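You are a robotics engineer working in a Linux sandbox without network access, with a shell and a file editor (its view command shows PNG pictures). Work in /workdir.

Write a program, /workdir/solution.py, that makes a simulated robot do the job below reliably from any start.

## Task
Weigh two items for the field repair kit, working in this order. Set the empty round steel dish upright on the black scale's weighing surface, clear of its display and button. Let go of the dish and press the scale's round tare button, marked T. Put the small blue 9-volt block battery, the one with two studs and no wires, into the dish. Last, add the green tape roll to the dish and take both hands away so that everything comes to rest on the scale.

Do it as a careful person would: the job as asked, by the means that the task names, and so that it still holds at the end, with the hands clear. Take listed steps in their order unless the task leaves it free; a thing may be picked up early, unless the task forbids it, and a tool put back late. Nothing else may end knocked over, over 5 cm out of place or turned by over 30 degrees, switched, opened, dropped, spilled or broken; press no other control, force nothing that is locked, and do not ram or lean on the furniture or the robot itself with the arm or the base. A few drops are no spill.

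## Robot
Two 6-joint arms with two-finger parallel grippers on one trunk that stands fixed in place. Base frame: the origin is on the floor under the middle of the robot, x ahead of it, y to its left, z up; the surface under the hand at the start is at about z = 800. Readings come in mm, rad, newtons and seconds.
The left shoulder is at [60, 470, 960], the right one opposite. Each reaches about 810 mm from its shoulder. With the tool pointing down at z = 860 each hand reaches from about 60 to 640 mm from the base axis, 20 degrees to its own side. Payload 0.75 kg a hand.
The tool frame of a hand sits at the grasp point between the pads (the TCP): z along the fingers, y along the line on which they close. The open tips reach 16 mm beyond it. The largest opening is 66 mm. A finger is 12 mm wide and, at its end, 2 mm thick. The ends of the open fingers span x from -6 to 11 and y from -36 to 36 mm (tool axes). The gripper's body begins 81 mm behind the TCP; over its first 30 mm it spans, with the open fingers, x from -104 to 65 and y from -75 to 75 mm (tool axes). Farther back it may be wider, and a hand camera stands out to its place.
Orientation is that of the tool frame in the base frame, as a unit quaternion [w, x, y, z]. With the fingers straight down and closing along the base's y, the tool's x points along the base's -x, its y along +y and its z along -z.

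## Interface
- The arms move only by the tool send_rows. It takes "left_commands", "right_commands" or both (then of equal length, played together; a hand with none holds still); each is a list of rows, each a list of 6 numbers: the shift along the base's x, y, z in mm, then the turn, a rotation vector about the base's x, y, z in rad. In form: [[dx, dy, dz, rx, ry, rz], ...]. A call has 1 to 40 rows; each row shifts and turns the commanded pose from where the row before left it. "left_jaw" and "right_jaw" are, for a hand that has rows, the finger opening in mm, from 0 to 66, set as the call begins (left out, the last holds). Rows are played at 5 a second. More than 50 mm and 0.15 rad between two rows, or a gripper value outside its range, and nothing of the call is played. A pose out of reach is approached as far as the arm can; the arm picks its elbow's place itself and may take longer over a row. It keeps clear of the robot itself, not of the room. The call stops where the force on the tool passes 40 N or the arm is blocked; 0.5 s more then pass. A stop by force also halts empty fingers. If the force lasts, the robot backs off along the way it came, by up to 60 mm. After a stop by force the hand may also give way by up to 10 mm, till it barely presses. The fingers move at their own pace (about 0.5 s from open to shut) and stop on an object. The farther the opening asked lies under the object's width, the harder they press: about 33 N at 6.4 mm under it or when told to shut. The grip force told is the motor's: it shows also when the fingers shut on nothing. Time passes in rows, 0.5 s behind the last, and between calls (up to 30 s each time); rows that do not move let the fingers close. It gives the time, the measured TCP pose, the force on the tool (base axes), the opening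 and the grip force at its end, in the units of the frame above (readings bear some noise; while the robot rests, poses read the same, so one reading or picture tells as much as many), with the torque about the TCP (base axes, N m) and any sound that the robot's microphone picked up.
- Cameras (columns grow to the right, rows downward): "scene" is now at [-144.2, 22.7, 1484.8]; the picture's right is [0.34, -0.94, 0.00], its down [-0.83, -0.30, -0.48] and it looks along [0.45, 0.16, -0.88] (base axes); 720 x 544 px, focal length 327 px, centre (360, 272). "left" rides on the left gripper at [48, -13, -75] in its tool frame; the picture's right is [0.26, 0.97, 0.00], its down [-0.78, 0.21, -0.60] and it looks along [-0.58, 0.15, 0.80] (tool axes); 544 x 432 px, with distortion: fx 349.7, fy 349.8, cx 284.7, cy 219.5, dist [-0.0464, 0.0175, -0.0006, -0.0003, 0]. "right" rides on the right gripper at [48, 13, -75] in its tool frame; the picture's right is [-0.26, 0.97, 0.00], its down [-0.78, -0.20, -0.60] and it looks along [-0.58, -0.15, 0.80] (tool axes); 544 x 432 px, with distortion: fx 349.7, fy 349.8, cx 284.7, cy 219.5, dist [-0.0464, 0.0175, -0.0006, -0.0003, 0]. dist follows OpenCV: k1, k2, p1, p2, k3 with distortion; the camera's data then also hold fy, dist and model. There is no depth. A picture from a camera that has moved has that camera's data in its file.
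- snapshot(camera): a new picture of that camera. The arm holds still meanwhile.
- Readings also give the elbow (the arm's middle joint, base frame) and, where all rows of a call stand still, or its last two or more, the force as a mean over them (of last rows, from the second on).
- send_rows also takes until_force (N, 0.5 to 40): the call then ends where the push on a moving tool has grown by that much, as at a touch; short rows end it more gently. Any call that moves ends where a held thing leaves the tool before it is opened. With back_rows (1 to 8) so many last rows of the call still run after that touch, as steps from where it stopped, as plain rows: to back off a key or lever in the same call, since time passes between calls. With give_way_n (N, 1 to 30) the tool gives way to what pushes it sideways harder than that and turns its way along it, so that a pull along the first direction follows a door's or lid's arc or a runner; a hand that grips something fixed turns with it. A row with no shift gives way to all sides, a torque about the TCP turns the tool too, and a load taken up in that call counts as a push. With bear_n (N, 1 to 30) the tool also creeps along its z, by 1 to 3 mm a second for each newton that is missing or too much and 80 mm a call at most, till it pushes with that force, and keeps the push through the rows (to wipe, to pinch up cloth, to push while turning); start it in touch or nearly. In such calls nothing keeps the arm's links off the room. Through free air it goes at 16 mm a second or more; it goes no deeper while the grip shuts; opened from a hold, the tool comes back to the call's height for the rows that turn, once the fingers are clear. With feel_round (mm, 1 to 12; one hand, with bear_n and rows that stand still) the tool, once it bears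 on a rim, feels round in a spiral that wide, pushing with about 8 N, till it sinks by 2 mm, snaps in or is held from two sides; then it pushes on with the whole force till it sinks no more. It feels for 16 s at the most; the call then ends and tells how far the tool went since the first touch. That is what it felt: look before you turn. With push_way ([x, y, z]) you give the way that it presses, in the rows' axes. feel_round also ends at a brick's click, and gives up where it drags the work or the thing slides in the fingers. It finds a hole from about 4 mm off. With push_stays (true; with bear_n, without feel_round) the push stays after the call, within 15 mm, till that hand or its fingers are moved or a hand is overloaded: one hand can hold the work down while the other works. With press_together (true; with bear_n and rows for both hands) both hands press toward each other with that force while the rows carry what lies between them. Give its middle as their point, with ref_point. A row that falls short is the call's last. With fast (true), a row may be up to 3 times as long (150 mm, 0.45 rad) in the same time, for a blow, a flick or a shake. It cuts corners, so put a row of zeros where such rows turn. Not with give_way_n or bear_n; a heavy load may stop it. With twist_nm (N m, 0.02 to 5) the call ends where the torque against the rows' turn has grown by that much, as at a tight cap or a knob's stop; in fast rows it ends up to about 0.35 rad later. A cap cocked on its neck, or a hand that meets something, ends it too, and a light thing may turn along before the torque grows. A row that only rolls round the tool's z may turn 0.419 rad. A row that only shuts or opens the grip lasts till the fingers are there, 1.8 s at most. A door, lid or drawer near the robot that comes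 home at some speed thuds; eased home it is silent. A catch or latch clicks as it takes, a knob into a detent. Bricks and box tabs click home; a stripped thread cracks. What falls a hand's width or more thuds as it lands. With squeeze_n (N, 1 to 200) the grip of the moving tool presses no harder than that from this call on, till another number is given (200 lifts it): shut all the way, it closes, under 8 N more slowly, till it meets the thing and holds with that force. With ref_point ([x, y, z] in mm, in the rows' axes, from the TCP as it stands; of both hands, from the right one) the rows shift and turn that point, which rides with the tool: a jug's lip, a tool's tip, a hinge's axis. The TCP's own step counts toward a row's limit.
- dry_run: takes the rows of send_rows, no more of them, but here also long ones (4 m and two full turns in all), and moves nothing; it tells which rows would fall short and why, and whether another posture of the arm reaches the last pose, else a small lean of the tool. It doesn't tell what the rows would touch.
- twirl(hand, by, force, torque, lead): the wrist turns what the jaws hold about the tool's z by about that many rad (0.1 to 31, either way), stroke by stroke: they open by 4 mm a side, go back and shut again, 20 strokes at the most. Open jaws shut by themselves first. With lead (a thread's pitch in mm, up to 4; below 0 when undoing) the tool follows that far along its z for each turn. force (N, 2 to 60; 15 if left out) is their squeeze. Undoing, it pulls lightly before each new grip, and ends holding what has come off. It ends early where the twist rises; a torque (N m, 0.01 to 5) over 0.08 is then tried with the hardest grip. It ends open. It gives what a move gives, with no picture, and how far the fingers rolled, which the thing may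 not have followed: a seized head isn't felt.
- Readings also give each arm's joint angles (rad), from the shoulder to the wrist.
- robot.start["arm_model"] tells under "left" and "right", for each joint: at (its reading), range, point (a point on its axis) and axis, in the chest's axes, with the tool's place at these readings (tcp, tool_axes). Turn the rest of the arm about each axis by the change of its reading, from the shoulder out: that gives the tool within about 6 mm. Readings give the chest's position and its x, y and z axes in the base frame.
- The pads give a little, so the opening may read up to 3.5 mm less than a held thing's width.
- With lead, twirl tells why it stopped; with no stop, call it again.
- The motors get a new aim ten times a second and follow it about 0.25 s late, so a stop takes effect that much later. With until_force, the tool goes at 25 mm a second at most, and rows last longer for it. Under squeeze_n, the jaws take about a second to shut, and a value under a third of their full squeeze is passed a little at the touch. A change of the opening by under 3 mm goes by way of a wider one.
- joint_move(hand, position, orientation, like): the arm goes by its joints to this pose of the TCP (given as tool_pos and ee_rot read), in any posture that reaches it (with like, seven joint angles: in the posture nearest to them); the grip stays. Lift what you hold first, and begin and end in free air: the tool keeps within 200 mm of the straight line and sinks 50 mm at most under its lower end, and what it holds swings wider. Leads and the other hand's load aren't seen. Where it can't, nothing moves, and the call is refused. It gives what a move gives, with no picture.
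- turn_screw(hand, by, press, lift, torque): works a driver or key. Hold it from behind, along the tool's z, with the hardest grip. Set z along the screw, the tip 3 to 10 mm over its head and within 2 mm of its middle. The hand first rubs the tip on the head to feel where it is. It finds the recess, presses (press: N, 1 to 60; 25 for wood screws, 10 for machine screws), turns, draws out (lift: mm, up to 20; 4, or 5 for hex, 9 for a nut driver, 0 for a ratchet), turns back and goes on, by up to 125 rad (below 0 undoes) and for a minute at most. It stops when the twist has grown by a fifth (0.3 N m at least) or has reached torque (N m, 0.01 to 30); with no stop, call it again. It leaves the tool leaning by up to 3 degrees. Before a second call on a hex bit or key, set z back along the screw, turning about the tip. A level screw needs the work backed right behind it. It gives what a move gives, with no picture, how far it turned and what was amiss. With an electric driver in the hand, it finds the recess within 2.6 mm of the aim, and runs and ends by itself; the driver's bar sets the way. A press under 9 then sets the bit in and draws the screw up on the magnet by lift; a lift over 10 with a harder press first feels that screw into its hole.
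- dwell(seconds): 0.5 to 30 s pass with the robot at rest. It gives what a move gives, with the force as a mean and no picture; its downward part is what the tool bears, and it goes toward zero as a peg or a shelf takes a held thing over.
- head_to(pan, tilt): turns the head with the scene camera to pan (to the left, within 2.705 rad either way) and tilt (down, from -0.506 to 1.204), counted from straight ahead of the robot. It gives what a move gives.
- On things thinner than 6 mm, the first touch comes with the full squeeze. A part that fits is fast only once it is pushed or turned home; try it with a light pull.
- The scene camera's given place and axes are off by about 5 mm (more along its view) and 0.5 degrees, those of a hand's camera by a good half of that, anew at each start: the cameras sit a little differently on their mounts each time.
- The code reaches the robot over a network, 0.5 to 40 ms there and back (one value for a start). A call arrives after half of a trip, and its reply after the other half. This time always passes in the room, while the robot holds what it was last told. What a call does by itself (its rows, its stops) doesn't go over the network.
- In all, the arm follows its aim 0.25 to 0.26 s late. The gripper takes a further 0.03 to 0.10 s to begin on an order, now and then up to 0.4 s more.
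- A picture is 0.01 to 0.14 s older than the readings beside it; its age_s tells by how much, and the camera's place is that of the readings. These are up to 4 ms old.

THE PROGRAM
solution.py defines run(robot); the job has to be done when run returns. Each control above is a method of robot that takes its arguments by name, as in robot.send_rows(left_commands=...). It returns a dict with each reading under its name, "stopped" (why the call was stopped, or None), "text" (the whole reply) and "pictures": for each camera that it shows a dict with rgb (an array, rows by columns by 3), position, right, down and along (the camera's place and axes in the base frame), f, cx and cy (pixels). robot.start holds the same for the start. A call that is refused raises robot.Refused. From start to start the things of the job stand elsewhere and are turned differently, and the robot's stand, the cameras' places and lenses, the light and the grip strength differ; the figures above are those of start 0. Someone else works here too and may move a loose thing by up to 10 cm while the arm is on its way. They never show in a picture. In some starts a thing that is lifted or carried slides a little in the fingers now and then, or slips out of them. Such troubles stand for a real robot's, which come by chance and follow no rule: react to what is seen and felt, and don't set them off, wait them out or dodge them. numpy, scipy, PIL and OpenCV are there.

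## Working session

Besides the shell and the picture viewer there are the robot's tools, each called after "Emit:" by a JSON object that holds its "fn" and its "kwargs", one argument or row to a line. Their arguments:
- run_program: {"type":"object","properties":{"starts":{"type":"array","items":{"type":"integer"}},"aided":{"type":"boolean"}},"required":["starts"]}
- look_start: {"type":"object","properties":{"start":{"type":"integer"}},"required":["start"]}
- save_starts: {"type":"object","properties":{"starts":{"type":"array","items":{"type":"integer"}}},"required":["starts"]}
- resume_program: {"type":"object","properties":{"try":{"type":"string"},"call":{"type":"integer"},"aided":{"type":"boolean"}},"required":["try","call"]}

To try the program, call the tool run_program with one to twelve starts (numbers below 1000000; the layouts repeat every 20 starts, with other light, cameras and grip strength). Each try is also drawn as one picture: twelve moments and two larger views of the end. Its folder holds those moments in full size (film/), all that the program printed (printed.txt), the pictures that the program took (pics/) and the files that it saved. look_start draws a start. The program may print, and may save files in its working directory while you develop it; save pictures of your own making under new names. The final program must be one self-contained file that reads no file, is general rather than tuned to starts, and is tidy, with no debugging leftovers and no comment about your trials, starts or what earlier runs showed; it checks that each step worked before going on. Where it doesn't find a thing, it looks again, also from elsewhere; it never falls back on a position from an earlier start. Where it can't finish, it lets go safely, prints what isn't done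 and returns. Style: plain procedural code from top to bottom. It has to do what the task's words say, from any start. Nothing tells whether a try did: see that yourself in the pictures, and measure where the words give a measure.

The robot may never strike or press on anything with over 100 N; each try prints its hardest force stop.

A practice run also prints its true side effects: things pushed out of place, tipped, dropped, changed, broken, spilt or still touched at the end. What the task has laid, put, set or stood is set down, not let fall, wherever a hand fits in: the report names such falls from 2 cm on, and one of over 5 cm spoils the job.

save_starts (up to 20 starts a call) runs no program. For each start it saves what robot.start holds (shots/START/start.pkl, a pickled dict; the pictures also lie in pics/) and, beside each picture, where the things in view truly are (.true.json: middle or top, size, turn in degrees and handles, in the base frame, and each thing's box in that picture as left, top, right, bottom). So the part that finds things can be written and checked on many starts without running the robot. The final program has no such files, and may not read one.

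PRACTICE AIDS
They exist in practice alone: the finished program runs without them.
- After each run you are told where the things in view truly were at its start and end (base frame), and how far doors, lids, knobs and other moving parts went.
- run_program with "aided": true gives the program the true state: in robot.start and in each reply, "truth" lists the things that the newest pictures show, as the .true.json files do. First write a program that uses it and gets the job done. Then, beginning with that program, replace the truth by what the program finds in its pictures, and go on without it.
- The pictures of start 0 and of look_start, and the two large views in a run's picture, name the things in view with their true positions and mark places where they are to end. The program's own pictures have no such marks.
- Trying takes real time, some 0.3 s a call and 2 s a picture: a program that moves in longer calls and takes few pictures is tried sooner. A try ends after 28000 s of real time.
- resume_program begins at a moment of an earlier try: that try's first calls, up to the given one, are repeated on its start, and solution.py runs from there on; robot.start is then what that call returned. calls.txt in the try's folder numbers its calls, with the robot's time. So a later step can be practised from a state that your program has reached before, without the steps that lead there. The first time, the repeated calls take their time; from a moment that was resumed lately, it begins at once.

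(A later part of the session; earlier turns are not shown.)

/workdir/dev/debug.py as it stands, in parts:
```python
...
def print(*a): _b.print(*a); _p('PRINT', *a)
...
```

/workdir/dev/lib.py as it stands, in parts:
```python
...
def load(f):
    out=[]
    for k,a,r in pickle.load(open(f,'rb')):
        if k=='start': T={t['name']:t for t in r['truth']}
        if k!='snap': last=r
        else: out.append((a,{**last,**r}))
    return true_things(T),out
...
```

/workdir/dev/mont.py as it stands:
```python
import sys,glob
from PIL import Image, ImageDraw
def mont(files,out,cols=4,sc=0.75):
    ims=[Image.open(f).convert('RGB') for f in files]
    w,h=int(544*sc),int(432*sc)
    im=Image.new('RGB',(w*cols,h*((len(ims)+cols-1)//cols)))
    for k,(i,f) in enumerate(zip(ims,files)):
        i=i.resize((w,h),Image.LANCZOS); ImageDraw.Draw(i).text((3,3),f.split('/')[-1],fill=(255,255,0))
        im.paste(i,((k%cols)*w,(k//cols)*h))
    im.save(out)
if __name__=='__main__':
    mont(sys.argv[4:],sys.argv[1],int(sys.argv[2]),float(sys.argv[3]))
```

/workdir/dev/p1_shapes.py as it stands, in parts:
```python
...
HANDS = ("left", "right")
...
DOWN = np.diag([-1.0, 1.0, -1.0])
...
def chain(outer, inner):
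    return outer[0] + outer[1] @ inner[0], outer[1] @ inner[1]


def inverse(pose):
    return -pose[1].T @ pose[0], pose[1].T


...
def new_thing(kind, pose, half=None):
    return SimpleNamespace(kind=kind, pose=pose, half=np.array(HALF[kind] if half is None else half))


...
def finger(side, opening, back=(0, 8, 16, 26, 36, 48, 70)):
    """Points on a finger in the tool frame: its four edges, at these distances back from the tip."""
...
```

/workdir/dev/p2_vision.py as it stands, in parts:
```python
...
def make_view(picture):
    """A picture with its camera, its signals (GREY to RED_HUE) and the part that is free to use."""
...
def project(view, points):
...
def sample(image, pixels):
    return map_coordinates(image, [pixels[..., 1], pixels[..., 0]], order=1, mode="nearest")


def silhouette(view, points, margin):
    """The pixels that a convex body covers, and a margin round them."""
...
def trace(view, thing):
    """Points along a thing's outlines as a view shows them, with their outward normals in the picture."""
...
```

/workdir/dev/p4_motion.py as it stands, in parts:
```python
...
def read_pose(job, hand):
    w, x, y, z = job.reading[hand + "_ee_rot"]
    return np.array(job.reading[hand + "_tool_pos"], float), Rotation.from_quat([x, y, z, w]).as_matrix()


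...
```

```bash
cd /workdir; cat > dev/short.sh <<'E'
#!/bin/sh
# short.sh run [from-pattern]
grep -v '^  #\|^PARK\|^LOOK\|^CARRY\|^INSPECT\|^PICK\|^BRING' $1/debug.txt | sed 's/ half\[13.1  8.6 22.5\]//; s/ half\[110.  85.   9.\]//; s/ half\[75. 75. 21.\]//; s/ half\[30.9 30.9  9.5\]//; s/ p\[[^]]*\]//; s/ mount.*//; s/array//g; s/  */ /g; s/\[ /[/g' | tr '\n' '~' | sed 's/~ arm shift/ ->/g' | tr '~' '\n' | cut -c1-190
E
chmod +x dev/short.sh; dev/short.sh runs/007_start0 | tail -n +3; dev/short.sh runs/007_start19 | grep -B2 -A1 Trouble; sed -n '/PICK left tape/,$p' runs/007_start0/debug.txt | grep -A16 '^PUT' | head -20 | cut -c1-150
```

```text
SEE 1 #9 left scale d[-5.1 -19.5 1.9] r[-1.2 0.8 1.2] s0.78 q1.00 v0.61 true [380.0, -100.0, 809.0] tilt 0 err[-1.8 -10.3 1.4] -> [4.3 15.9 -0.3] twist [1.3 0.7 -1.2]
SEE 2 #12 left dish d[1.1 1.6 -0.6] r[-0.4 -0.4 0. ] s0.89 q1.00 v0.90 true [390.0, 131.0, 821.0] tilt 0 err[5.6 12.2 -0.6] -> [4.3 15.9 0.8] twist [1.4 1.2 -1.2]
SEE 3 #18 left dish d[1.6 -1.2 0. ] r[-0. -0. 0.] s0.67 q1.00 v0.32 true [390.0, 131.0, 821.0] tilt 0 err[6.1 11.9 0. ] -> [4.3 15.9 0.8] twist [1.4 1.2 -1.2]
SEE 4 #28 left dish d[-6.1 2.7 -1.3] r[-1. -1.2 0.5] s0.35 q0.85 v0.14 true [387.0, 136.0, 844.0] tilt 1 err[5.4 11.4 -0.7]
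PUT left .
SEE 5 #33 left dish d[-5.2 -5.4 -2.3] r[1.5 -1.5 0.4] s0.36 q0.75 v0.14 true [391.0, -104.0, 864.0] tilt 1 err[6.1 8.2 1. ]
left_tool_pos: [379.4, -40.8, 854.3]
left_ee_rot: [0.011, -0.145, 0.974, -0.176]
left_force: [0.3, -1.0, 7.1]
left_mean force: [1.95, -3.2, 5.89]
left_torque: [0.17, 0.08, -0.05]
left_gripper_width: 2.5
left_grip_force: 32.8
left_joint angles: [0.969, 0.771, 0.0, 1.11, 0.168, 0.935, 1.1 
SEE 6 #37 left dish d[-5.9 -1.2 -1.6] r[0. -1.4 -0.7] s0.36 q0.85 v0.14 true [388.0, -107.0, 839.0] tilt 0 err[6.5 12.7 1.2]
TARE
SEE 7 #45 right scale d[0.7 -1.2 -3.2] r[-2.7 -2. 3.7] s0.46 q0.81 v0.70 true [380.0, -100.0, 809.0] tilt 0 err[4. 8. -3.7] -> [2.7 -5.8 1.8] twist [3.3 -0.7 -3.7]
SEE 8 #45 right dish d[-9.6 -7.1 4.9] r[0.6 0. -0. ] s0.89 q0.93 v0.93 true [388.0, -107.0, 839.0] tilt 0 err[2.7 6.8 4.4]
PRINT glyphs 4
SEE 9 #50 right scale d[-1.8 -5.5 -0.1] r[-0. -0. 0.] s0.55 q0.69 v0.54 true [380.0, -100.0, 809.0] tilt 0 err[1.5 3.6 -0.6] -> [4.5 -0.3 1.9] twist [3.3 -0.7 -3.7]
SEE 10 #62 right scale d[0.8 6.3 0.4] r[1.4 -0.9 0. ] s0.59 q0.78 v0.67 true [380.0, -100.0, 809.0] tilt 0 err[4.2 15.5 -0.1] -> [7.3 -0.9 4.1] twist [3. 1. -3.7]
SEE 11 #62 right dish d[1.1 1.2 3.7] r[0.2 0.2 -0. ] s0.89 q0.96 v0.94 true [388.0, -107.0, 839.0] tilt 0 err[3.8 8.1 3.2]
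PRINT glyphs 2
SEE 12 #66 left battery d[-3. -2.4 -0. ] r[0. -0. -5.1] s0.53 q0.70 v1.00 true [377.0, 374.0, 824.0] tilt 0 err[4.5 13.6 -1.5] -> [4.3 15.9 0.8] twist [1.4 1.2 -1.2]
SEE 13 #71 left battery d[0.1 0.1 -0. ] r[0. 0. 1.1] s0.57 q0.67 v1.00 true [377.0, 374.0, 824.0] tilt 0 err[4.6 13.7 -1.5] -> [4.3 15.9 0.8] twist [1.4 1.2 -1.2]
SEE 14 #78 left battery d[0.2 1.1 -1.4] r[-0.5 -2.3 0.8] s0.28 q0.58 v0.47 true [376.0, 373.0, 851.0] tilt 0 err[4.8 14.9 -2.5]
PUT left .
SEE 15 #84 left battery d[1.3 0.4 -2.3] r[-1.8 -1.3 0.8] s0.22 q0.53 v0.49 true [397.0, 107.0, 863.0] tilt 0 err[3.5 12.3 -2.7]
left_tool_pos: [399.5, 103.0, 834.9]
left_ee_rot: [0.006, 0.371, 0.928, -0.016]
left_force: [4.0, -3.8, 10.4]
left_mean force: [2.04, -2.25, 7.79]
left_torque: [0.4, 0.4, 0.02]
left_gripper_width: 16.3
left_grip_force: 33.3
left_joint angles: [0.815, 0.635, 0.0, 1.391, 0.026, 1.093, 0. 
SEE 16 #88 left battery d[1.4 0.3 -2.7] r[-1.3 -0.3 0.8] s0.38 q0.83 v0.49 true [398.0, 109.0, 824.0] tilt 1 err[3.9 12.3 -3.4]
SEE 17 #95 left battery d[3.2 -0.3 -0. ] r[0. -0. 2.4] s0.72 q0.93 v1.00 true [398.0, 109.0, 824.0] tilt 0 err[5.7 11.6 -1.5] -> [4.3 15.9 0.8] twist [1.4 1.2 -1.2]
SEE 18 #100 left battery d[-0.7 0.5 -0. ] r[-0. -0. 0.] s0.63 q0.72 v1.00 true [398.0, 109.0, 824.0] tilt 0 err[4.9 12.1 -1.5] -> [4.3 15.9 0.8] twist [1.4 1.2 -1.2]
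SEE 19 #111 left battery d[1.4 -0.7 -0.7] r[-0.4 -1.8 -0.3] s0.39 q0.75 v0.50 true [398.0, 110.0, 850.0] tilt 0 err[6.4 11.8 -2.8]
PUT left .
SEE 20 #115 left battery d[1.5 -1.7 -2.7] r[-2.1 0.7 -3.9] s0.55 q0.84 v0.50 true [370.0, -79.0, 907.0] tilt 0 err[4.9 9.5 -3.7]
SEE 21 #116 left dish d[-1.5 -0.7 0. ] r[0. 0. 0.] s0.55 q1.00 v0.28 true [388.0, -107.0, 839.0] tilt 0 err[2.3 7.4 -0.5] -> [5.8 16.6 0.8] twist [1.4 1.2 -1.2]
left_tool_pos: [366.7, -81.6, 868.5]
left_ee_rot: [0.144, 0.483, 0.858, -0.094]
left_force: [-1.7, 3.0, 7.5]
left_mean force: [1.23, -1.29, 7.13]
left_torque: [0.41, 0.13, -0.07]
left_gripper_width: 16.3
left_grip_force: 32.3
left_joint angles: [1.059, 0.869, 0.0, 0.874, 0.014, 1.052, 
SEE 22 #120 left battery d[0.4 -0.6 0.4] r[-0.2 -0.9 -0.4] s0.48 q0.74 v0.47 true [369.0, -78.0, 856.0] tilt 1 err[5.4 10.7 -0.7]
SEE 23 #127 left scale d[1.1 3. -0.9] r[0.9 -0.2 0.2] s0.66 q0.98 v0.51 true [380.0, -100.0, 809.0] tilt 0 err[4.4 12.1 -1.4] -> [5.9 17.4 0.5] twist [0.8 0.5 -1.4]
SEE 24 #127 left dish d[-0.4 3.5 3.4] r[-0.5 -0. -0. ] s0.82 q0.93 v0.90 true [388.0, -107.0, 839.0] tilt 0 err[3.4 11.6 2.9]
SEE 25 #127 left battery d[0.8 -3.1 -1.5] r[0. -0.2 -0.4] s0.76 q0.94 v1.00 true [369.0, -79.0, 856.0] tilt 0 err[5.8 9.2 -4. ]
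SEE 26 #131 left tape d[2.8 0.8 2.7] r[-0.2 -0. 0. ] s0.75 q0.98 v1.00 true [388.0, 293.0, 809.0] tilt 0 err[7.1 13.4 3.2] -> [5.9 17.4 -2. ] twist [1. 0.6 -1.4]
SEE 27 #136 left tape d[-0.7 0.6 -1.2] r[-0.1 0. 0. ] s0.39 q0.73 v0.80 true [388.0, 293.0, 809.0] tilt 0 err[6.3 14.4 -0.7] -> [5.9 17.4 -0.9] twist [1.1 0.6 -1.4]
SEE 28 #143 left tape d[-4.3 1.8 0.5] r[-0.6 -0.4 -0. ] s0.14 q0.32 v0.42 true [385.0, 292.0, 834.0] tilt 1 err[6.4 15.8 0.5]
PUT left .
SEE 29 #150 left tape d[-2.8 3.6 0.3] r[-1.1 -1.4 -0.2] s0.29 q0.62 v0.44 true [551.0, 28.0, 849.0] tilt 1 err[6. 14.5 0.8]
left_tool_pos: [538.0, 14.5, 829.7]
left_ee_rot: [0.2, 0.468, 0.853, -0.116]
left_force: [3.8, -3.3, 5.2]
left_mean force: [5.02, -3.88, 2.22]
left_torque: [0.26, 0.19, -0.03]
left_gripper_width: 14.3
left_grip_force: 32.8
left_joint angles: [0.719, 0.981, 0.0, 0.824, 0.175, 0.899, -0. 
SEE 30 #157 left tape d[-2.8 3.6 0. ] r[-1.2 -1.1 -0.1] s0.32 q0.73 v0.43 true [559.0, 28.0, 815.0] tilt 3 err[5.4 14.7 0.9]
SEE 31 #166 left tape d[-1.5 4. 1.2] r[-0.1 0.1 0. ] s0.82 q0.96 v1.00 true [559.0, 28.0, 809.0] tilt 0 err[6.8 15.2 1.7] -> [5.9 17.4 -2. ] twist [1.2 0.6 -1.4]
SEE 32 #170 left tape d[-1.1 -0.5 -0.2] r[-0.1 0.1 0. ] s0.72 q0.96 v0.81 true [559.0, 28.0, 809.0] tilt 0 err[5.8 14.9 0.3] -> [5.9 17.4 -1.9] twist [1.4 0.6 -1.4]
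SEE 33 #186 left tape d[-1.6 1.7 1.2] r[-0.7 -0.7 -0. ] s0.16 q0.39 v0.33 true [556.0, 31.0, 833.0] tilt 1 err[6. 16.2 0.5]
PUT left .
SEE 34 #190 left tape d[-1.2 2.4 1.4] r[-0.6 -1.3 0.1] s0.14 q0.46 v0.31 true [405.0, -119.0, 910.0] tilt 2 err[4.8 14.7 2.5]
SEE 35 #191 left dish d[7.2 -8.1 -0. ] r[-0. 0. 0.] s0.38 q0.81 v0.16 true [388.0, -107.0, 839.0] tilt 0 err[10.6 3.5 -0.5] -> [-1.3 25.5 -1.9] twist [1.4 0.6 -1.4]
left_tool_pos: [388.8, -136.9, 860.8]
left_ee_rot: [0.216, 0.572, 0.773, -0.17]
left_force: [3.5, -5.7, 7.5]
left_mean force: [-1.29, 2.5, 5.49]
left_torque: [0.36, 0.04, 0.04]
left_gripper_width: 14.1
left_grip_force: 33.0
left_joint angles: [1.033, 1.042, 0.0, 0.627, 0.175, 0.939, -0 
SEE 36 #201 left tape d[-1.2 2.1 1. ] r[-1.4 0.4 -0. ] s0.16 q0.33 v0.33 true [412.0, -129.0, 844.0] tilt 2 err[-2.4 21.9 1.3]
SEE 37 #209 left scale d[-5.5 10.3 -2.6] r[0.5 -0.4 0. ] s0.65 q0.99 v0.49 true [380.0, -100.0, 809.0] tilt 0 err[-2.1 19.5 -3.1] -> [5.6 17.3 0.1] twist [0.8 0.4 -1.5]
SEE 38 #209 left dish d[1.2 -0.9 3.6] r[-0.5 -0.1 -0. ] s0.87 q0.97 v0.90 true [389.0, -108.0, 839.0] tilt 0 err[3.6 11.7 3.1]
SEE 39 #209 left battery d[1.6 -0.8 -1.3] r[0. -0.2 -0.5] s0.81 q0.96 v1.00 true [371.0, -80.0, 856.0] tilt 0 err[5.4 9.5 -3.8]
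SEE 40 #209 left tape d[0. 0. 0.] r[0. 0. 0.] s0.00 q0.00 v0.00 true [410.0, -126.0, 841.0] tilt 0 err[0.8 16.9 20.9]
PRINT Trouble: the tape is not where it was
RECOVER
SURVEY []
 {'scale': (([383., -91., 808.]), ([110., 85., 9.])), 'dish': (([393., -96., 838.]), ([75., 75., 21.])), 'battery': (([376., -71., 853.]), ([13.1, 8.6, 22.5])), 'tape': (([411., -109., 844.]
PRINT Traceback (most recent call last):
 File "solution.py", line 1034, in run
 try: _run(_Robot(robot))
 



^^^^^^^^^^^^^^^
 File "solution.py", line 969, in run
 weigh(job)
 




^^^^^
 File "solution.py", line 954, in weigh
 park(job, hand)
 ^^^^
UnboundLocalError: cannot access local variable 'hand' where it is not associated with a value

PRINT END calls 214 cpu 37
PRINT glyphs None
SEE 9 #47 right scale d[-2.5 -5.6 -0.1] r[-0. 0. -0.] s0.35 q0.35 v0.48 true [430.0, -100.0, 809.0] tilt 0 err[-12.2 -3.1 -0.6]
PRINT Trouble: the scale is not where it was
RECOVER
--
SEE 29 #136 left tape d[-4.8 4. 1.2] r[-0. 0. -0.] s0.79 q1.00 v1.00 true [425.0, 251.0, 809.0] tilt 0 err[-12.4 4.2 1.7] -> [-11.8 3.6 2.8] twist [-1.6 -0.8 0.1]
SEE 30 #141 left tape d[-2.2 8.9 0.3] r[0. 0. 0.] s0.06 q0.06 v0.74 true [402.0, 305.0, 809.0] tilt 0 err[8.5 -40.9 0.8]
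PRINT Trouble: the tape is not where it was
RECOVER
--
SEE 39 #205 right tape d[0.3 -1. 0.6] r[2.2 -0.5 0.8] s0.40 q0.74 v0.45 true [467.0, -89.0, 912.0] tilt 1 err[-6.8 -2.7 -2.5]
SEE 40 #206 right dish d[1.8 -1.3 -0. ] r[-0. 0. -0.] s0.37 q0.79 v0.14 true [449.0, -103.0, 839.0] tilt 0 err[-7.4 0.1 -0.5]
PRINT Trouble: the dish is not where it was
RECOVER
--
 {'scale': (([420., -97., 808.]), ([110., 85., 9.])), 'dish': (([440., -102., 838.]), ([75., 75., 21.])), 'battery': (([410., -116., 853.]), ([13.1, 8.6, 22.5])), 'tape': (([459., -87., 840.
SEE 41 #214 right tape d[0. 0. 0.] r[0. 0. 0.] s0.00 q0.00 v0.00 true [467.0, -90.0, 841.0] tilt 0 err[-8.1 3.4 20.9]
PRINT Trouble: the tape is not where it was
RECOVER
PUT left .
CARRY left .
  #144 t184.7 l n9 d[  68.3 -110.7   -2.1] got[  70.7 -109.9    8.1] p[444.1, 160.7, 856.1] F[-12.4, 7.8, 2.0] w14.3 g33.2    
  #145 t185.5 l n1 d[ -2.4  -0.8 -10.2] got[ -1.4  -1.9 -10.1] p[442.7, 158.8, 846.0] F[-11.5, 8.8, 2.2] w14.3 g32.8    
CARRY left .
  #146 t186.4 l n2 d[ 0.   0.  17.4] got[-1.7  0.8  2.4] p[441.0, 159.6, 848.4] F[-3.9, 3.7, -6.0] w14.3 g33.4    
  #147 t187.1 l n1 d[ 1.7 -0.8 15. ] got[ 0.6 -2.9 10.6] p[441.6, 156.7, 859.0] F[5.5, -5.1, -6.5] w14.3 g32.8    
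  #148 t189.9 l n11 d[  89.4 -141.4    4.4] got[  94.1 -138.8   19. ] p[535.7, 17.9, 878.0] F[-21.2, 18.1, -0.4] w14.3 g32.8    
  #149 t190.8 l n1 d[ -4.7  -2.6 -14.6] got[ -4.9  -3.9 -14.3] p[530.8, 14.0, 863.7] F[-23.5, 21.7, -1.1] w14.3 g33.4    
LOOK_IN_HAND left
SEE 29 #150 left tape p[557.   42.5 849.8] d[-2.8  3.6  0.3] r[-1.1 -1.4 -0.2] half[30.9 30.9  9.5] s0.29 q0.62 v0.44 true [551.0, 28.0, 849.0] tilt 1
  #151 t192.3 l n4 d[  0.2   1.3 -29.9] got[  0.1  -3.  -22.9] p[530.9, 11.0, 840.8] F[3.9, -3.5, 6.1] w14.3 g32.6    
  #152 t193.3 l n2 d[ 0.1  4.3 -7. ] got[ -2.7   3.4 -15.9] p[528.2, 14.4, 824.9] F[14.7, -13.8, 5.5] w14.3 g33.5    
  #153 t194.2 l n2 d[2.8 0.9 8.9] got[-0.2  0.3  0.2] p[528.0, 14.7, 825.1] F[16.0, -16.5, -0.1] w14.3 g33.0    
  #154 t195.1 l n2 d[3.  0.6 8.7] got[3.6 4.6 4.7] p[531.6, 19.3, 829.8] F[-12.8, 11.0, -3.2] w14.3 g33.4    
  #155 t195.9 l n1 d[-0.6 -4.   4. ] got[ 2.7 -1.7  4.5] p[534.3, 17.6, 834.3] F[-8.8, 9.0, -2.2] w14.3 g32.5    
  #156 t198.0 l n8 d[0. 0. 0.] got[ 3.7 -3.1 -4.6] p[538.0, 14.5, 829.7] F[3.8, -3.3, 5.2] w14.3 g32.8 {'bear_n': 3, 'push_way': [0, 0, -1]}  time_s: 
--
PUT left .
CARRY left .
```

```bash
cd /workdir; python3 dev/mont.py /tmp/a.png 3 1.0 runs/007_start0/see0{07,09,35}*.jpg runs/007_start19/see0{07,09,40}*.jpg; dev/short.sh runs/007_start19 | grep 'SEE [789] '
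```

```text
SEE 7 #44 right scale d[1.5 11.9 -3.1] r[-1.8 3. -1.4] s0.60 q0.76 v0.54 true [430.0, -100.0, 809.0] tilt 0 err[-8.2 14.4 -3.6] -> [-10.9 -21. -3.5] twist [-0.8 -3.4 1.4]
SEE 8 #44 right dish d[-1.2 -4.6 6.7] r[0.6 -0.5 -0. ] s0.86 q0.73 v1.00 true [449.0, -103.0, 839.0] tilt 0 err[-9.9 0.5 6.2]
SEE 9 #47 right scale d[-2.5 -5.6 -0.1] r[-0. 0. -0.] s0.35 q0.35 v0.48 true [430.0, -100.0, 809.0] tilt 0 err[-12.2 -3.1 -0.6]
```

View /tmp/a.png

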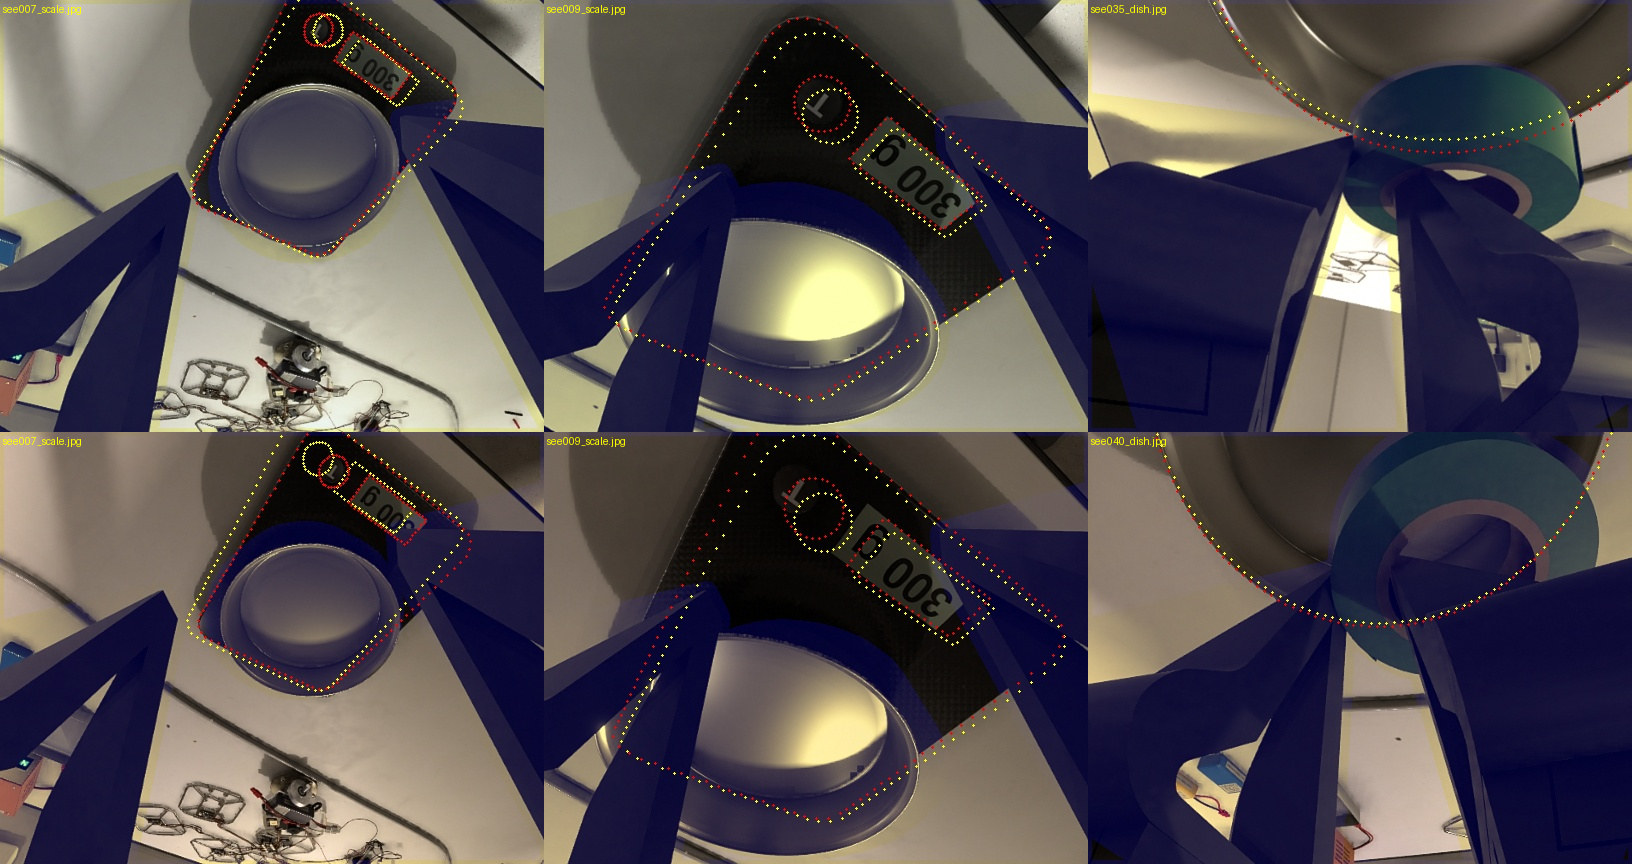

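```bash
cd /workdir; python3 - <<'E'
exec(open('dev/lib.py').read())
st=pickle.load(open('shots/0/start.pkl','rb')); job=SimpleNamespace(reading=st)
for h in HANDS:
    v=make_view(st['pictures'][h]); m=chain(inverse(read_pose(job,h)),v.pose); v.pose=m
    for side in (-1,1): v.free[silhouette(v,finger(side,66).reshape(-1,3),8)>0]=0
    for kind,xs,zs in (('scale',range(-150,-50,10),(200,230,260)),('dish',range(-90,-20,10),(150,170,190)),('tape',range(-70,0,5),(110,130))):
      for z in zs:
        res=[]
        for x in xs:
          for y in range(-40,41,10):
            sc=[]
            for d in ((0,0),(20,0),(-20,0),(0,20),(0,-20)):
                th=new_thing(kind,(np.array([x+d[0],y+d[1],z]),DOWN)); u=project(v,trace(v,th).points); sc.append((sample(v.free,u)>.5).mean())
            res.append((round(np.mean(sc),3),x,y))
        print(h,kind,z,[tuple(map(float,r)) for r in sorted(res)[::-1][:3]])
E
```

```text
left scale 200 [(0.964, -140.0, 20.0), (0.963, -120.0, 20.0), (0.963, -130.0, 20.0)]
left scale 230 [(0.984, -140.0, 30.0), (0.983, -120.0, 30.0), (0.983, -130.0, 30.0)]
left scale 260 [(1.0, -120.0, 30.0), (1.0, -130.0, 30.0), (1.0, -140.0, 30.0)]
left dish 150 [(0.887, -90.0, 20.0), (0.874, -80.0, 20.0), (0.873, -90.0, 30.0)]
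left dish 170 [(0.923, -60.0, 20.0), (0.923, -80.0, 20.0), (0.921, -90.0, 20.0)]
left dish 190 [(0.959, -70.0, 20.0), (0.957, -60.0, 20.0), (0.954, -80.0, 20.0)]
left tape 110 [(1.0, -10.0, 20.0), (1.0, -15.0, 20.0), (1.0, -15.0, 10.0)]
left tape 130 [(1.0, -10.0, 30.0), (1.0, -15.0, 30.0), (1.0, -15.0, 20.0)]
right scale 200 [(0.966, -150.0, -20.0), (0.965, -130.0, -20.0), (0.964, -120.0, -20.0)]
right scale 230 [(0.984, -120.0, -30.0), (0.984, -130.0, -30.0), (0.984, -150.0, -30.0)]
right scale 260 [(1.0, -120.0, -30.0), (1.0, -130.0, -30.0), (1.0, -140.0, -30.0)]
right dish 150 [(0.887, -90.0, -20.0), (0.874, -80.0, -20.0), (0.873, -60.0, -30.0)]
right dish 170 [(0.926, -60.0, -20.0), (0.923, -80.0, -20.0), (0.921, -90.0, -20.0)]
right dish 190 [(0.959, -70.0, -20.0), (0.956, -60.0, -20.0), (0.954, -80.0, -20.0)]
right tape 110 [(1.0, -10.0, -20.0), (1.0, -15.0, -10.0), (1.0, -15.0, -20.0)]
right tape 130 [(1.0, -10.0, -30.0), (1.0, -15.0, -10.0), (1.0, -15.0, -20.0)]
```

```bash
cd /workdir; ls; ls runs dev; wc -l dev/p*.py; cat dev/build.sh; cat dev/p1_shapes.py
```

```text
dev
pics
runs
shots
solution.py
start0
dev:
ba.py
build.sh
debug.py
kin.py
lib.py
mont.py
p1_shapes.py
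p2_vision.py
p3_scene.py
p4_motion.py
p5_plan.py
p6_look.py
p7_job.py
probe_base.py
short.sh
sub.py
t_fing.py
t_plan.py
t_scene.py

runs:
002_start0
003_start0
004_start1
005_start1
006_start1
007_start0
007_start19
007_start2
007_start3
  127 dev/p1_shapes.py
  207 dev/p2_vision.py
  104 dev/p3_scene.py
  128 dev/p4_motion.py
  134 dev/p5_plan.py
  128 dev/p6_look.py
  145 dev/p7_job.py
   30 dev/probe_base.py
 1003 total
#!/bin/sh
cd /workdir
cat dev/p[0-9]_*.py > solution.py
[ "$1" = debug ] && cat dev/debug.py >> solution.py
python3 -m pyflakes solution.py 2>/dev/null; python3 -c "import solution" && wc -l solution.py
"""Weigh a block battery and a tape roll in a steel dish on a tared scale.

The scene camera finds the things, and the hand cameras measure them from close by, by fitting
their known outlines. Each such look also tells how far that hand is from where its motors say.
Lengths are in mm and angles in rad. A pose is a pair (position, rotation matrix).
"""
from itertools import islice, product
from types import SimpleNamespace

import cv2
import numpy as np
from scipy.ndimage import map_coordinates
from scipy.spatial.transform import Rotation

BENCH = 800.0
UP = np.array([0.0, 0.0, 1.0])
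HANDS = ("left", "right")
SHOULDER = {"left": np.array([60.0, 470.0, 960.0]), "right": np.array([60.0, -470.0, 960.0])}
DOWN = np.diag([-1.0, 1.0, -1.0])
WRIST, REACH = 200.0, 588.0
TIP, PAD, OPEN, LET_GO = 17.6, 2.0, 66.0, 14.0
TRAVEL = 915.0
PARKING = np.array([[300.0, 560.0, 1030.0], [430.0, 330.0, 1080.0]])

# Half sizes, and places in a thing's own frame, which sits at its middle.
HALF = {"scale": (110.0, 85.0, 9.0), "dish": (75.0, 75.0, 21.0),
        "battery": (13.1, 8.6, 22.5), "tape": (30.9, 30.9, 9.5)}
PAN, BUTTON = np.array([18.0, 0.0, 9.0]), np.array([-86.0, -55.0, 12.0])
DISPLAY, DISPLAY_HALF = np.array([-86.0, 0.0, 9.5]), (12.5, 31.0)
DISH_FOOT, DISH_SHEET = 66.0, 13.5
DISH_WALL = (66.0, 72.5), (-7.5, 21.0)
DISH_PINCH, DISH_FLARE = 65.5, 0.31
TAPE_HOLE, TAPE_CORE = 17.0, 20.6
SEATS = {"battery": (38,), "tape": (14, 23)}
LOOKOUT = {"scale": (-95, 0, 230), "dish": (-50, 0, 170), "battery": (-35, 0, 130), "tape": (-35, 0, 130)}
SPREAD = {"scale": (20, 20, 8, 0.04, 0.04, 0.1), "dish": (20, 20, 3, 0.015, 0.015, 1e-5),
          "battery": (20, 20, 0.01, 1e-5, 1e-5, 0.1), "tape": (20, 20, 2, 0.004, 0.004, 1e-5)}
CLOSE_SPREAD = {**SPREAD, "scale": (20, 20, 0.3, 1e-5, 1e-5, 1e-5), "dish": (20, 20, 0.01, 1e-5, 1e-5, 1e-5)}
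LEAST_QUALITY = {"scale": 0.4, "dish": 0.4, "battery": 0.4, "tape": 0.4}
HEAD_AIMS = ((0.2, 0.95), (0.65, 0.9), (-0.3, 0.9))
GREY, GREEN, BLUE, GREEN_HUE, BLUE_HUE, RED_HUE = range(6)


# ---------------------------------------------------------------- geometry

def turn(vector):
    return Rotation.from_rotvec(vector).as_matrix()


def turn_of(matrix):
    return Rotation.from_matrix(matrix).as_rotvec()


def unit(vector):
    return vector / (np.linalg.norm(vector, axis=-1, keepdims=True) + 1e-12)


def yawed(angle):
    return turn(np.multiply.outer(angle, UP))


def wrap(angle):
    return (angle + np.pi) % (2 * np.pi) - np.pi


def azimuth(vector):
    return np.arctan2(vector[..., 1], vector[..., 0])


def chain(outer, inner):
    return outer[0] + outer[1] @ inner[0], outer[1] @ inner[1]


def inverse(pose):
    return -pose[1].T @ pose[0], pose[1].T


def apply(pose, points):
    return points @ pose[1].T + pose[0]


def raised(pose, height):
    return pose[0] + height * UP, pose[1]


def circle(radius, z):
    angles = np.linspace(0, 2 * np.pi, 72, endpoint=False)
    return np.c_[radius * np.cos(angles), radius * np.sin(angles), np.full(72, z)]


def rectangle(half, corner, z):
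    points = circle(corner, z)
    points[:, :2] += np.where(points[:, :2] >= 0, 1, -1) * (np.array(half[:2]) - corner)
    return points


def new_thing(kind, pose, half=None):
    return SimpleNamespace(kind=kind, pose=pose, half=np.array(HALF[kind] if half is None else half))


def moved(thing, pose):
    return new_thing(thing.kind, pose, thing.half)


def faces(thing):
    """The edges of a thing's top and bottom faces, in its own frame."""
    half = thing.half
    if thing.kind == "dish":
        return circle(half[0], half[2] - 1), circle(DISH_FOOT, 2 - half[2])
    if thing.kind == "tape":
        return circle(half[0], half[2]), circle(half[0], -half[2])
    corner = 20.0 if thing.kind == "scale" else 2.5
    return rectangle(half, corner, half[2]), rectangle(half, corner, -half[2])


def body(thing):
    return apply(thing.pose, np.vstack(faces(thing)))


def finger(side, opening, back=(0, 8, 16, 26, 36, 48, 70)):
    """Points on a finger in the tool frame: its four edges, at these distances back from the tip."""
    back = np.array(back, float)
    spans = (-2.15 - 0.36 * back, 7.5 + 0.2 * back + 0.4 * np.maximum(back - 36, 0))
    depths = (0.1 * back, 2.7 + 0.433 * np.minimum(back, 52))
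    return np.array([np.c_[x, side * (opening / 2 + y), TIP - back] for x, y in product(spans, depths)])
```

```bash
cd /workdir; cat dev/p2_vision.py
```

```text
# ---------------------------------------------------------------- pictures

def make_view(picture):
    """A picture with its camera, its signals (GREY to RED_HUE) and the part that is free to use."""
    rgb = cv2.GaussianBlur(picture["rgb"].astype(np.float32), (0, 0), 0.6)
    pale = rgb[rgb.sum(2) >= np.median(rgb.sum(2))]
    tint = np.median((pale + 1) / (pale.mean(1, keepdims=True) + 1), axis=0)
    red, green, blue = np.moveaxis(rgb / tint, 2, 0)
    grey = (red + green + blue) / 3
    light = cv2.GaussianBlur(grey, (0, 0), 6) + 12
    hues = np.array([(green - np.maximum(red, blue)) / (green + 10),
                     np.minimum(blue - red, 4 * (green - red)) / (blue + 10) * 0.6,
                     (red - np.maximum(green, blue)) / (red + 20)]).clip(0, 0.25) * 4
    axes = np.array([picture["right"], picture["down"], picture["along"]], float).T
    return SimpleNamespace(
        pose=(np.array(picture["position"], float), turn(turn_of(axes))),
        focal=np.array([picture["f"], picture.get("fy", picture["f"])]),
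        centre=np.array([picture["cx"], picture["cy"]]),
        bend=np.array(picture.get("dist", np.zeros(5)), float),
        signals=np.array([grey, 2 * green - red - blue, 2 * blue - red - green, *(hues * light)]),
        light=light,
        free=np.pad(np.ones(np.subtract(grey.shape, 8), np.uint8), 4))


def project(view, points):
    local = apply(inverse(view.pose), points)
    x, y = np.moveaxis(local[..., :2] / np.maximum(local[..., 2:], 1.0), -1, 0)
    k1, k2, p1, p2 = view.bend[:4]
    r2 = np.minimum(x * x + y * y, 2.0)
    gain = 1 + k1 * r2 + k2 * r2 * r2
    bent = np.stack([x * gain + 2 * p1 * x * y + p2 * (r2 + 2 * x * x),
                     y * gain + 2 * p2 * x * y + p1 * (r2 + 2 * y * y)], -1)
    return view.centre + view.focal * bent


def sample(image, pixels):
    return map_coordinates(image, [pixels[..., 1], pixels[..., 0]], order=1, mode="nearest")


def silhouette(view, points, margin):
    """The pixels that a convex body covers, and a margin round them."""
    ahead = points[apply(inverse(view.pose), points)[:, 2] > 3]
    mask = np.zeros_like(view.free)
    if len(ahead) > 2:
        hull = cv2.convexHull(np.clip(project(view, ahead), -4000, 4000).astype(np.int32))
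        cv2.fillConvexPoly(mask, hull, 1)
        cv2.polylines(mask, [hull], True, 1, 2 * margin + 1)
    return mask


def contours(thing, eye):
    """Convex point sets whose outlines show: (points, signal, sign of its fall outward or 0, count)."""
    top, bottom = faces(thing)
    whole = np.vstack([top, bottom])
    near = np.linalg.norm(eye) < 450
    if thing.kind == "scale":
        plate = np.vstack([top, top - 4 * UP])
        parts = [(plate, GREY, -1, 110), (rectangle(DISPLAY_HALF, 0.5, 0) + DISPLAY, GREY, 1, 50)]
        return parts + [(circle(11, 0) + BUTTON, GREY, 1, 30)] * bool(near)
    if thing.kind == "dish":
        return [(top, GREY, 0, 140)] if near else [(top, GREY, 0, 50), (whole, GREY, 0, 30)]
    if thing.kind == "tape":
        z = np.copysign(thing.half[2], eye[2])
        outer, signal = (circle(thing.half[0], z), GREEN) if near else (whole, GREEN_HUE)
        return [(outer, signal, 1, 60), (circle(TAPE_CORE, z), signal, -1, 50)]
    return [(whole, BLUE, 1, 80)] if near else [(whole, BLUE_HUE, 1, 40)]


def trace(view, thing):
    """Points along a thing's outlines as a view shows them, with their outward normals in the picture."""
    eye = apply(inverse(thing.pose), view.pose[0])
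    sight = unit(-eye)
    across = unit(np.cross(sight, [0.6, 0.8, 0.01]))
    frame = np.array([across, np.cross(sight, across), sight])
    parts = []
    for points, signal, sign, count in contours(thing, eye):
        rays = (points - eye) @ frame.T
        flat = 1000 * rays[:, :2] / np.maximum(rays[:, 2:], 1.0)
        loop = cv2.convexHull(flat.astype(np.float32), returnPoints=False)[:, 0]
        loop = np.r_[loop, loop[0]]
        length = np.r_[0, np.cumsum(np.linalg.norm(np.diff(flat[loop], axis=0), axis=1))]
        stops = (np.arange(count) + np.array([[0.3], [0.5]])) * length[-1] / count
        here, further = np.stack([np.interp(stops, length, axis) for axis in points[loop].T], -1)
        parts.append((here, further, np.full(len(here), signal), np.full(len(here), sign)))
    here, further, signal, sign = (np.concatenate(part) for part in zip(*parts))
    here, further = apply(thing.pose, here), apply(thing.pose, further)
    tangent = unit(project(view, further) - project(view, here))
    return SimpleNamespace(points=here, normals=tangent[:, ::-1] * [1, -1], signal=signal, sign=sign)


def slopes(view, blur):
    """The gradients of a view's signals, relative to the light there."""
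    soft = np.array([cv2.GaussianBlur(signal, (0, 0), blur) for signal in view.signals])
    return np.stack(np.gradient(soft, axis=(2, 1)), -1) * (2.5 * blur / view.light[..., None])


def match(view, gradients, outline, shifts):
    """How well the picture shows an outline at each of these shifts, 1 at best."""
    scores = []
    for block in np.array_split(shifts, len(shifts) // 2000 + 1):
        pixels = np.rint(project(view, outline.points + block[:, None])).astype(int)
        u, v = np.moveaxis(np.clip(pixels, 0, np.subtract(view.free.shape[::-1], 1)), -1, 0)
        slope = gradients[outline.signal, v, u]
        fall = -(slope[..., 0] * outline.normals[:, 0] + slope[..., 1] * outline.normals[:, 1])
        power = slope[..., 0] ** 2 + slope[..., 1] ** 2
        either = (2 * fall ** 2 - power) / (power + 0.08 ** 2)
        worth = np.where(outline.sign == 0, either, outline.sign * fall ** 3 / (power + 0.2 ** 2) ** 1.5)
        free = view.free[v, u]
        scores.append((worth * free).sum(1) / (0.8 * free.sum(1) + 0.2 * len(outline.sign)))
    return np.concatenate(scores)


def find_edges(view, outline, window):
    """For each outline point, the nearest clear edge along its normal and the trust it deserves."""
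    pixels = project(view, outline.points)
    steps = np.arange(-window - 1, window + 1.01, 0.25)
    lines = pixels[:, None] + steps[:, None] * outline.normals[:, None]
    values = np.zeros(lines.shape[:2])
    for signal in np.unique(outline.signal):
        values[outline.signal == signal] = sample(view.signals[signal], lines[outline.signal == signal])
    fall = (values[:, :-8] - values[:, 8:]) / sample(view.light, pixels)[:, None]
    strength = np.where(outline.sign[:, None] == 0, np.abs(fall), fall * outline.sign[:, None])
    best = np.argmax(strength * np.exp(-0.3 * (steps[4:-4] / window) ** 2), axis=1)
    rows = np.arange(len(best))
    trust = np.clip((strength[rows, best] - 0.03) / np.where(outline.sign == 0, 0.07, 0.15), 0, 1)
    trust *= (best > 0) & (best < strength.shape[1] - 1)
    shown = sample(view.free, pixels) > 0.5
    return lines[rows, best + 4], trust * shown, shown


def shifted(pose, change):
    return pose[0] + change[:3], turn(change[3:]) @ pose[1]


def fit(view, trace_at, pose, spread, start, windows):
    """Draw an outline onto the picture's edges. Its pose may change by about `spread`."""
    change, spread = np.r_[start, 0.0, 0.0, 0.0], np.array(spread, float)
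    for window in windows:
        outline = trace_at(shifted(pose, change))
        edges, trust, shown = find_edges(view, outline, window)
        local = apply(inverse(shifted(pose, change)), outline.points)

        def misses(trial):
            pixels = project(view, apply(shifted(pose, trial), local))
            return ((pixels - edges) * outline.normals).sum(1)

        for _ in range(3):
            miss = misses(change)
            slope = np.array([misses(change + step) - miss for step in 1e-4 * np.eye(6)]).T * 1e4
            weight = trust / (1 + (miss / (0.3 * window)) ** 2)
            stiffness = slope.T @ (slope * weight[:, None]) + np.diag(spread ** -2.0)
            change -= np.linalg.solve(stiffness, slope.T @ (weight * miss) + change / spread ** 2)
    quality = (trust * (np.abs(misses(change)) < 1.3)).sum() / max(shown.sum(), 1)
    return SimpleNamespace(pose=shifted(pose, change), shown=shown.mean(), quality=quality)


def grid(reach, step, heights=(0.0,)):
    line = np.arange(-reach, reach + 0.01, step)
    return np.array(list(product(line, line, heights)))


def sight(view, guesses, shifts, spread, blur=2.5, windows=(6, 4, 3, 2, 2)):
    """The guess that the picture shows best at one of these shifts, fitted to the picture."""
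    gradients = slopes(view, blur)
    scores = np.array([match(view, gradients, trace(view, guess), shifts) for guess in guesses])
    which, where = np.unravel_index(scores.argmax(), scores.shape)
    guess = guesses[which]
    result = fit(view, lambda pose: trace(view, moved(guess, pose)), guess.pose, spread, shifts[where], windows)
    seen = moved(guess, result.pose)
    seen.guess, seen.score, seen.shown, seen.quality = guess, scores.max(), result.shown, result.quality
    return seen


def trace_fingers(view, tool, opening):
    """The outlines of the two fingertips, as their own hand's camera sees them."""
    points, normals = [], []
    for side in (-1, 1):
        edges = finger(side, opening, np.linspace(0, 30, 16))
        middle = project(view, apply(tool, edges[:, 8].mean(0)))
        for line in (edges[0, 1:], edges[3, 1:], np.linspace(edges[0, 0], edges[2, 0], 12)[2:-2]):
            pixels = project(view, apply(tool, line))
            normal = unit(pixels[-1] - pixels[0])[::-1] * [1, -1]
            normals += [normal * np.sign(normal @ (pixels[0] - middle))] * len(line)
            points += list(apply(tool, line))
    return SimpleNamespace(points=np.array(points), normals=np.array(normals),
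                           signal=np.full(len(points), GREY), sign=np.full(len(points), -1))


def has_wires(view, thing):
    """Whether a red lead ends near a thing, as it does at the battery packs."""
    around = silhouette(view, thing.pose[0] + circle(115, -thing.half[2]), 0) & view.free
    return (view.signals[RED_HUE] > 0.85 * view.light)[around > 0].sum() >= 2


def glyph_count(view, scale):
    """How many characters the scale's display shows ("0 g" has two), or None if it is hidden."""
    depth, width = np.subtract(DISPLAY_HALF, 1.5)
    x, y = np.meshgrid(np.arange(-depth, depth, 0.25), np.arange(-width, width, 0.25), indexing="ij")
    pixels = project(view, apply(scale.pose, DISPLAY + np.stack([x, y, 0 * x], -1)))
    if sample(view.free, pixels).mean() < 0.97:
        return None
    grey = sample(view.signals[GREY], pixels)
    ink = grey < (np.percentile(grey, 70) + np.percentile(grey, 2)) / 2
    _, _, stats, _ = cv2.connectedComponentsWithStats((ink.sum(0) > 3).astype(np.uint8)[None])
    return int((stats[1:, cv2.CC_STAT_WIDTH] > 6).sum())
```

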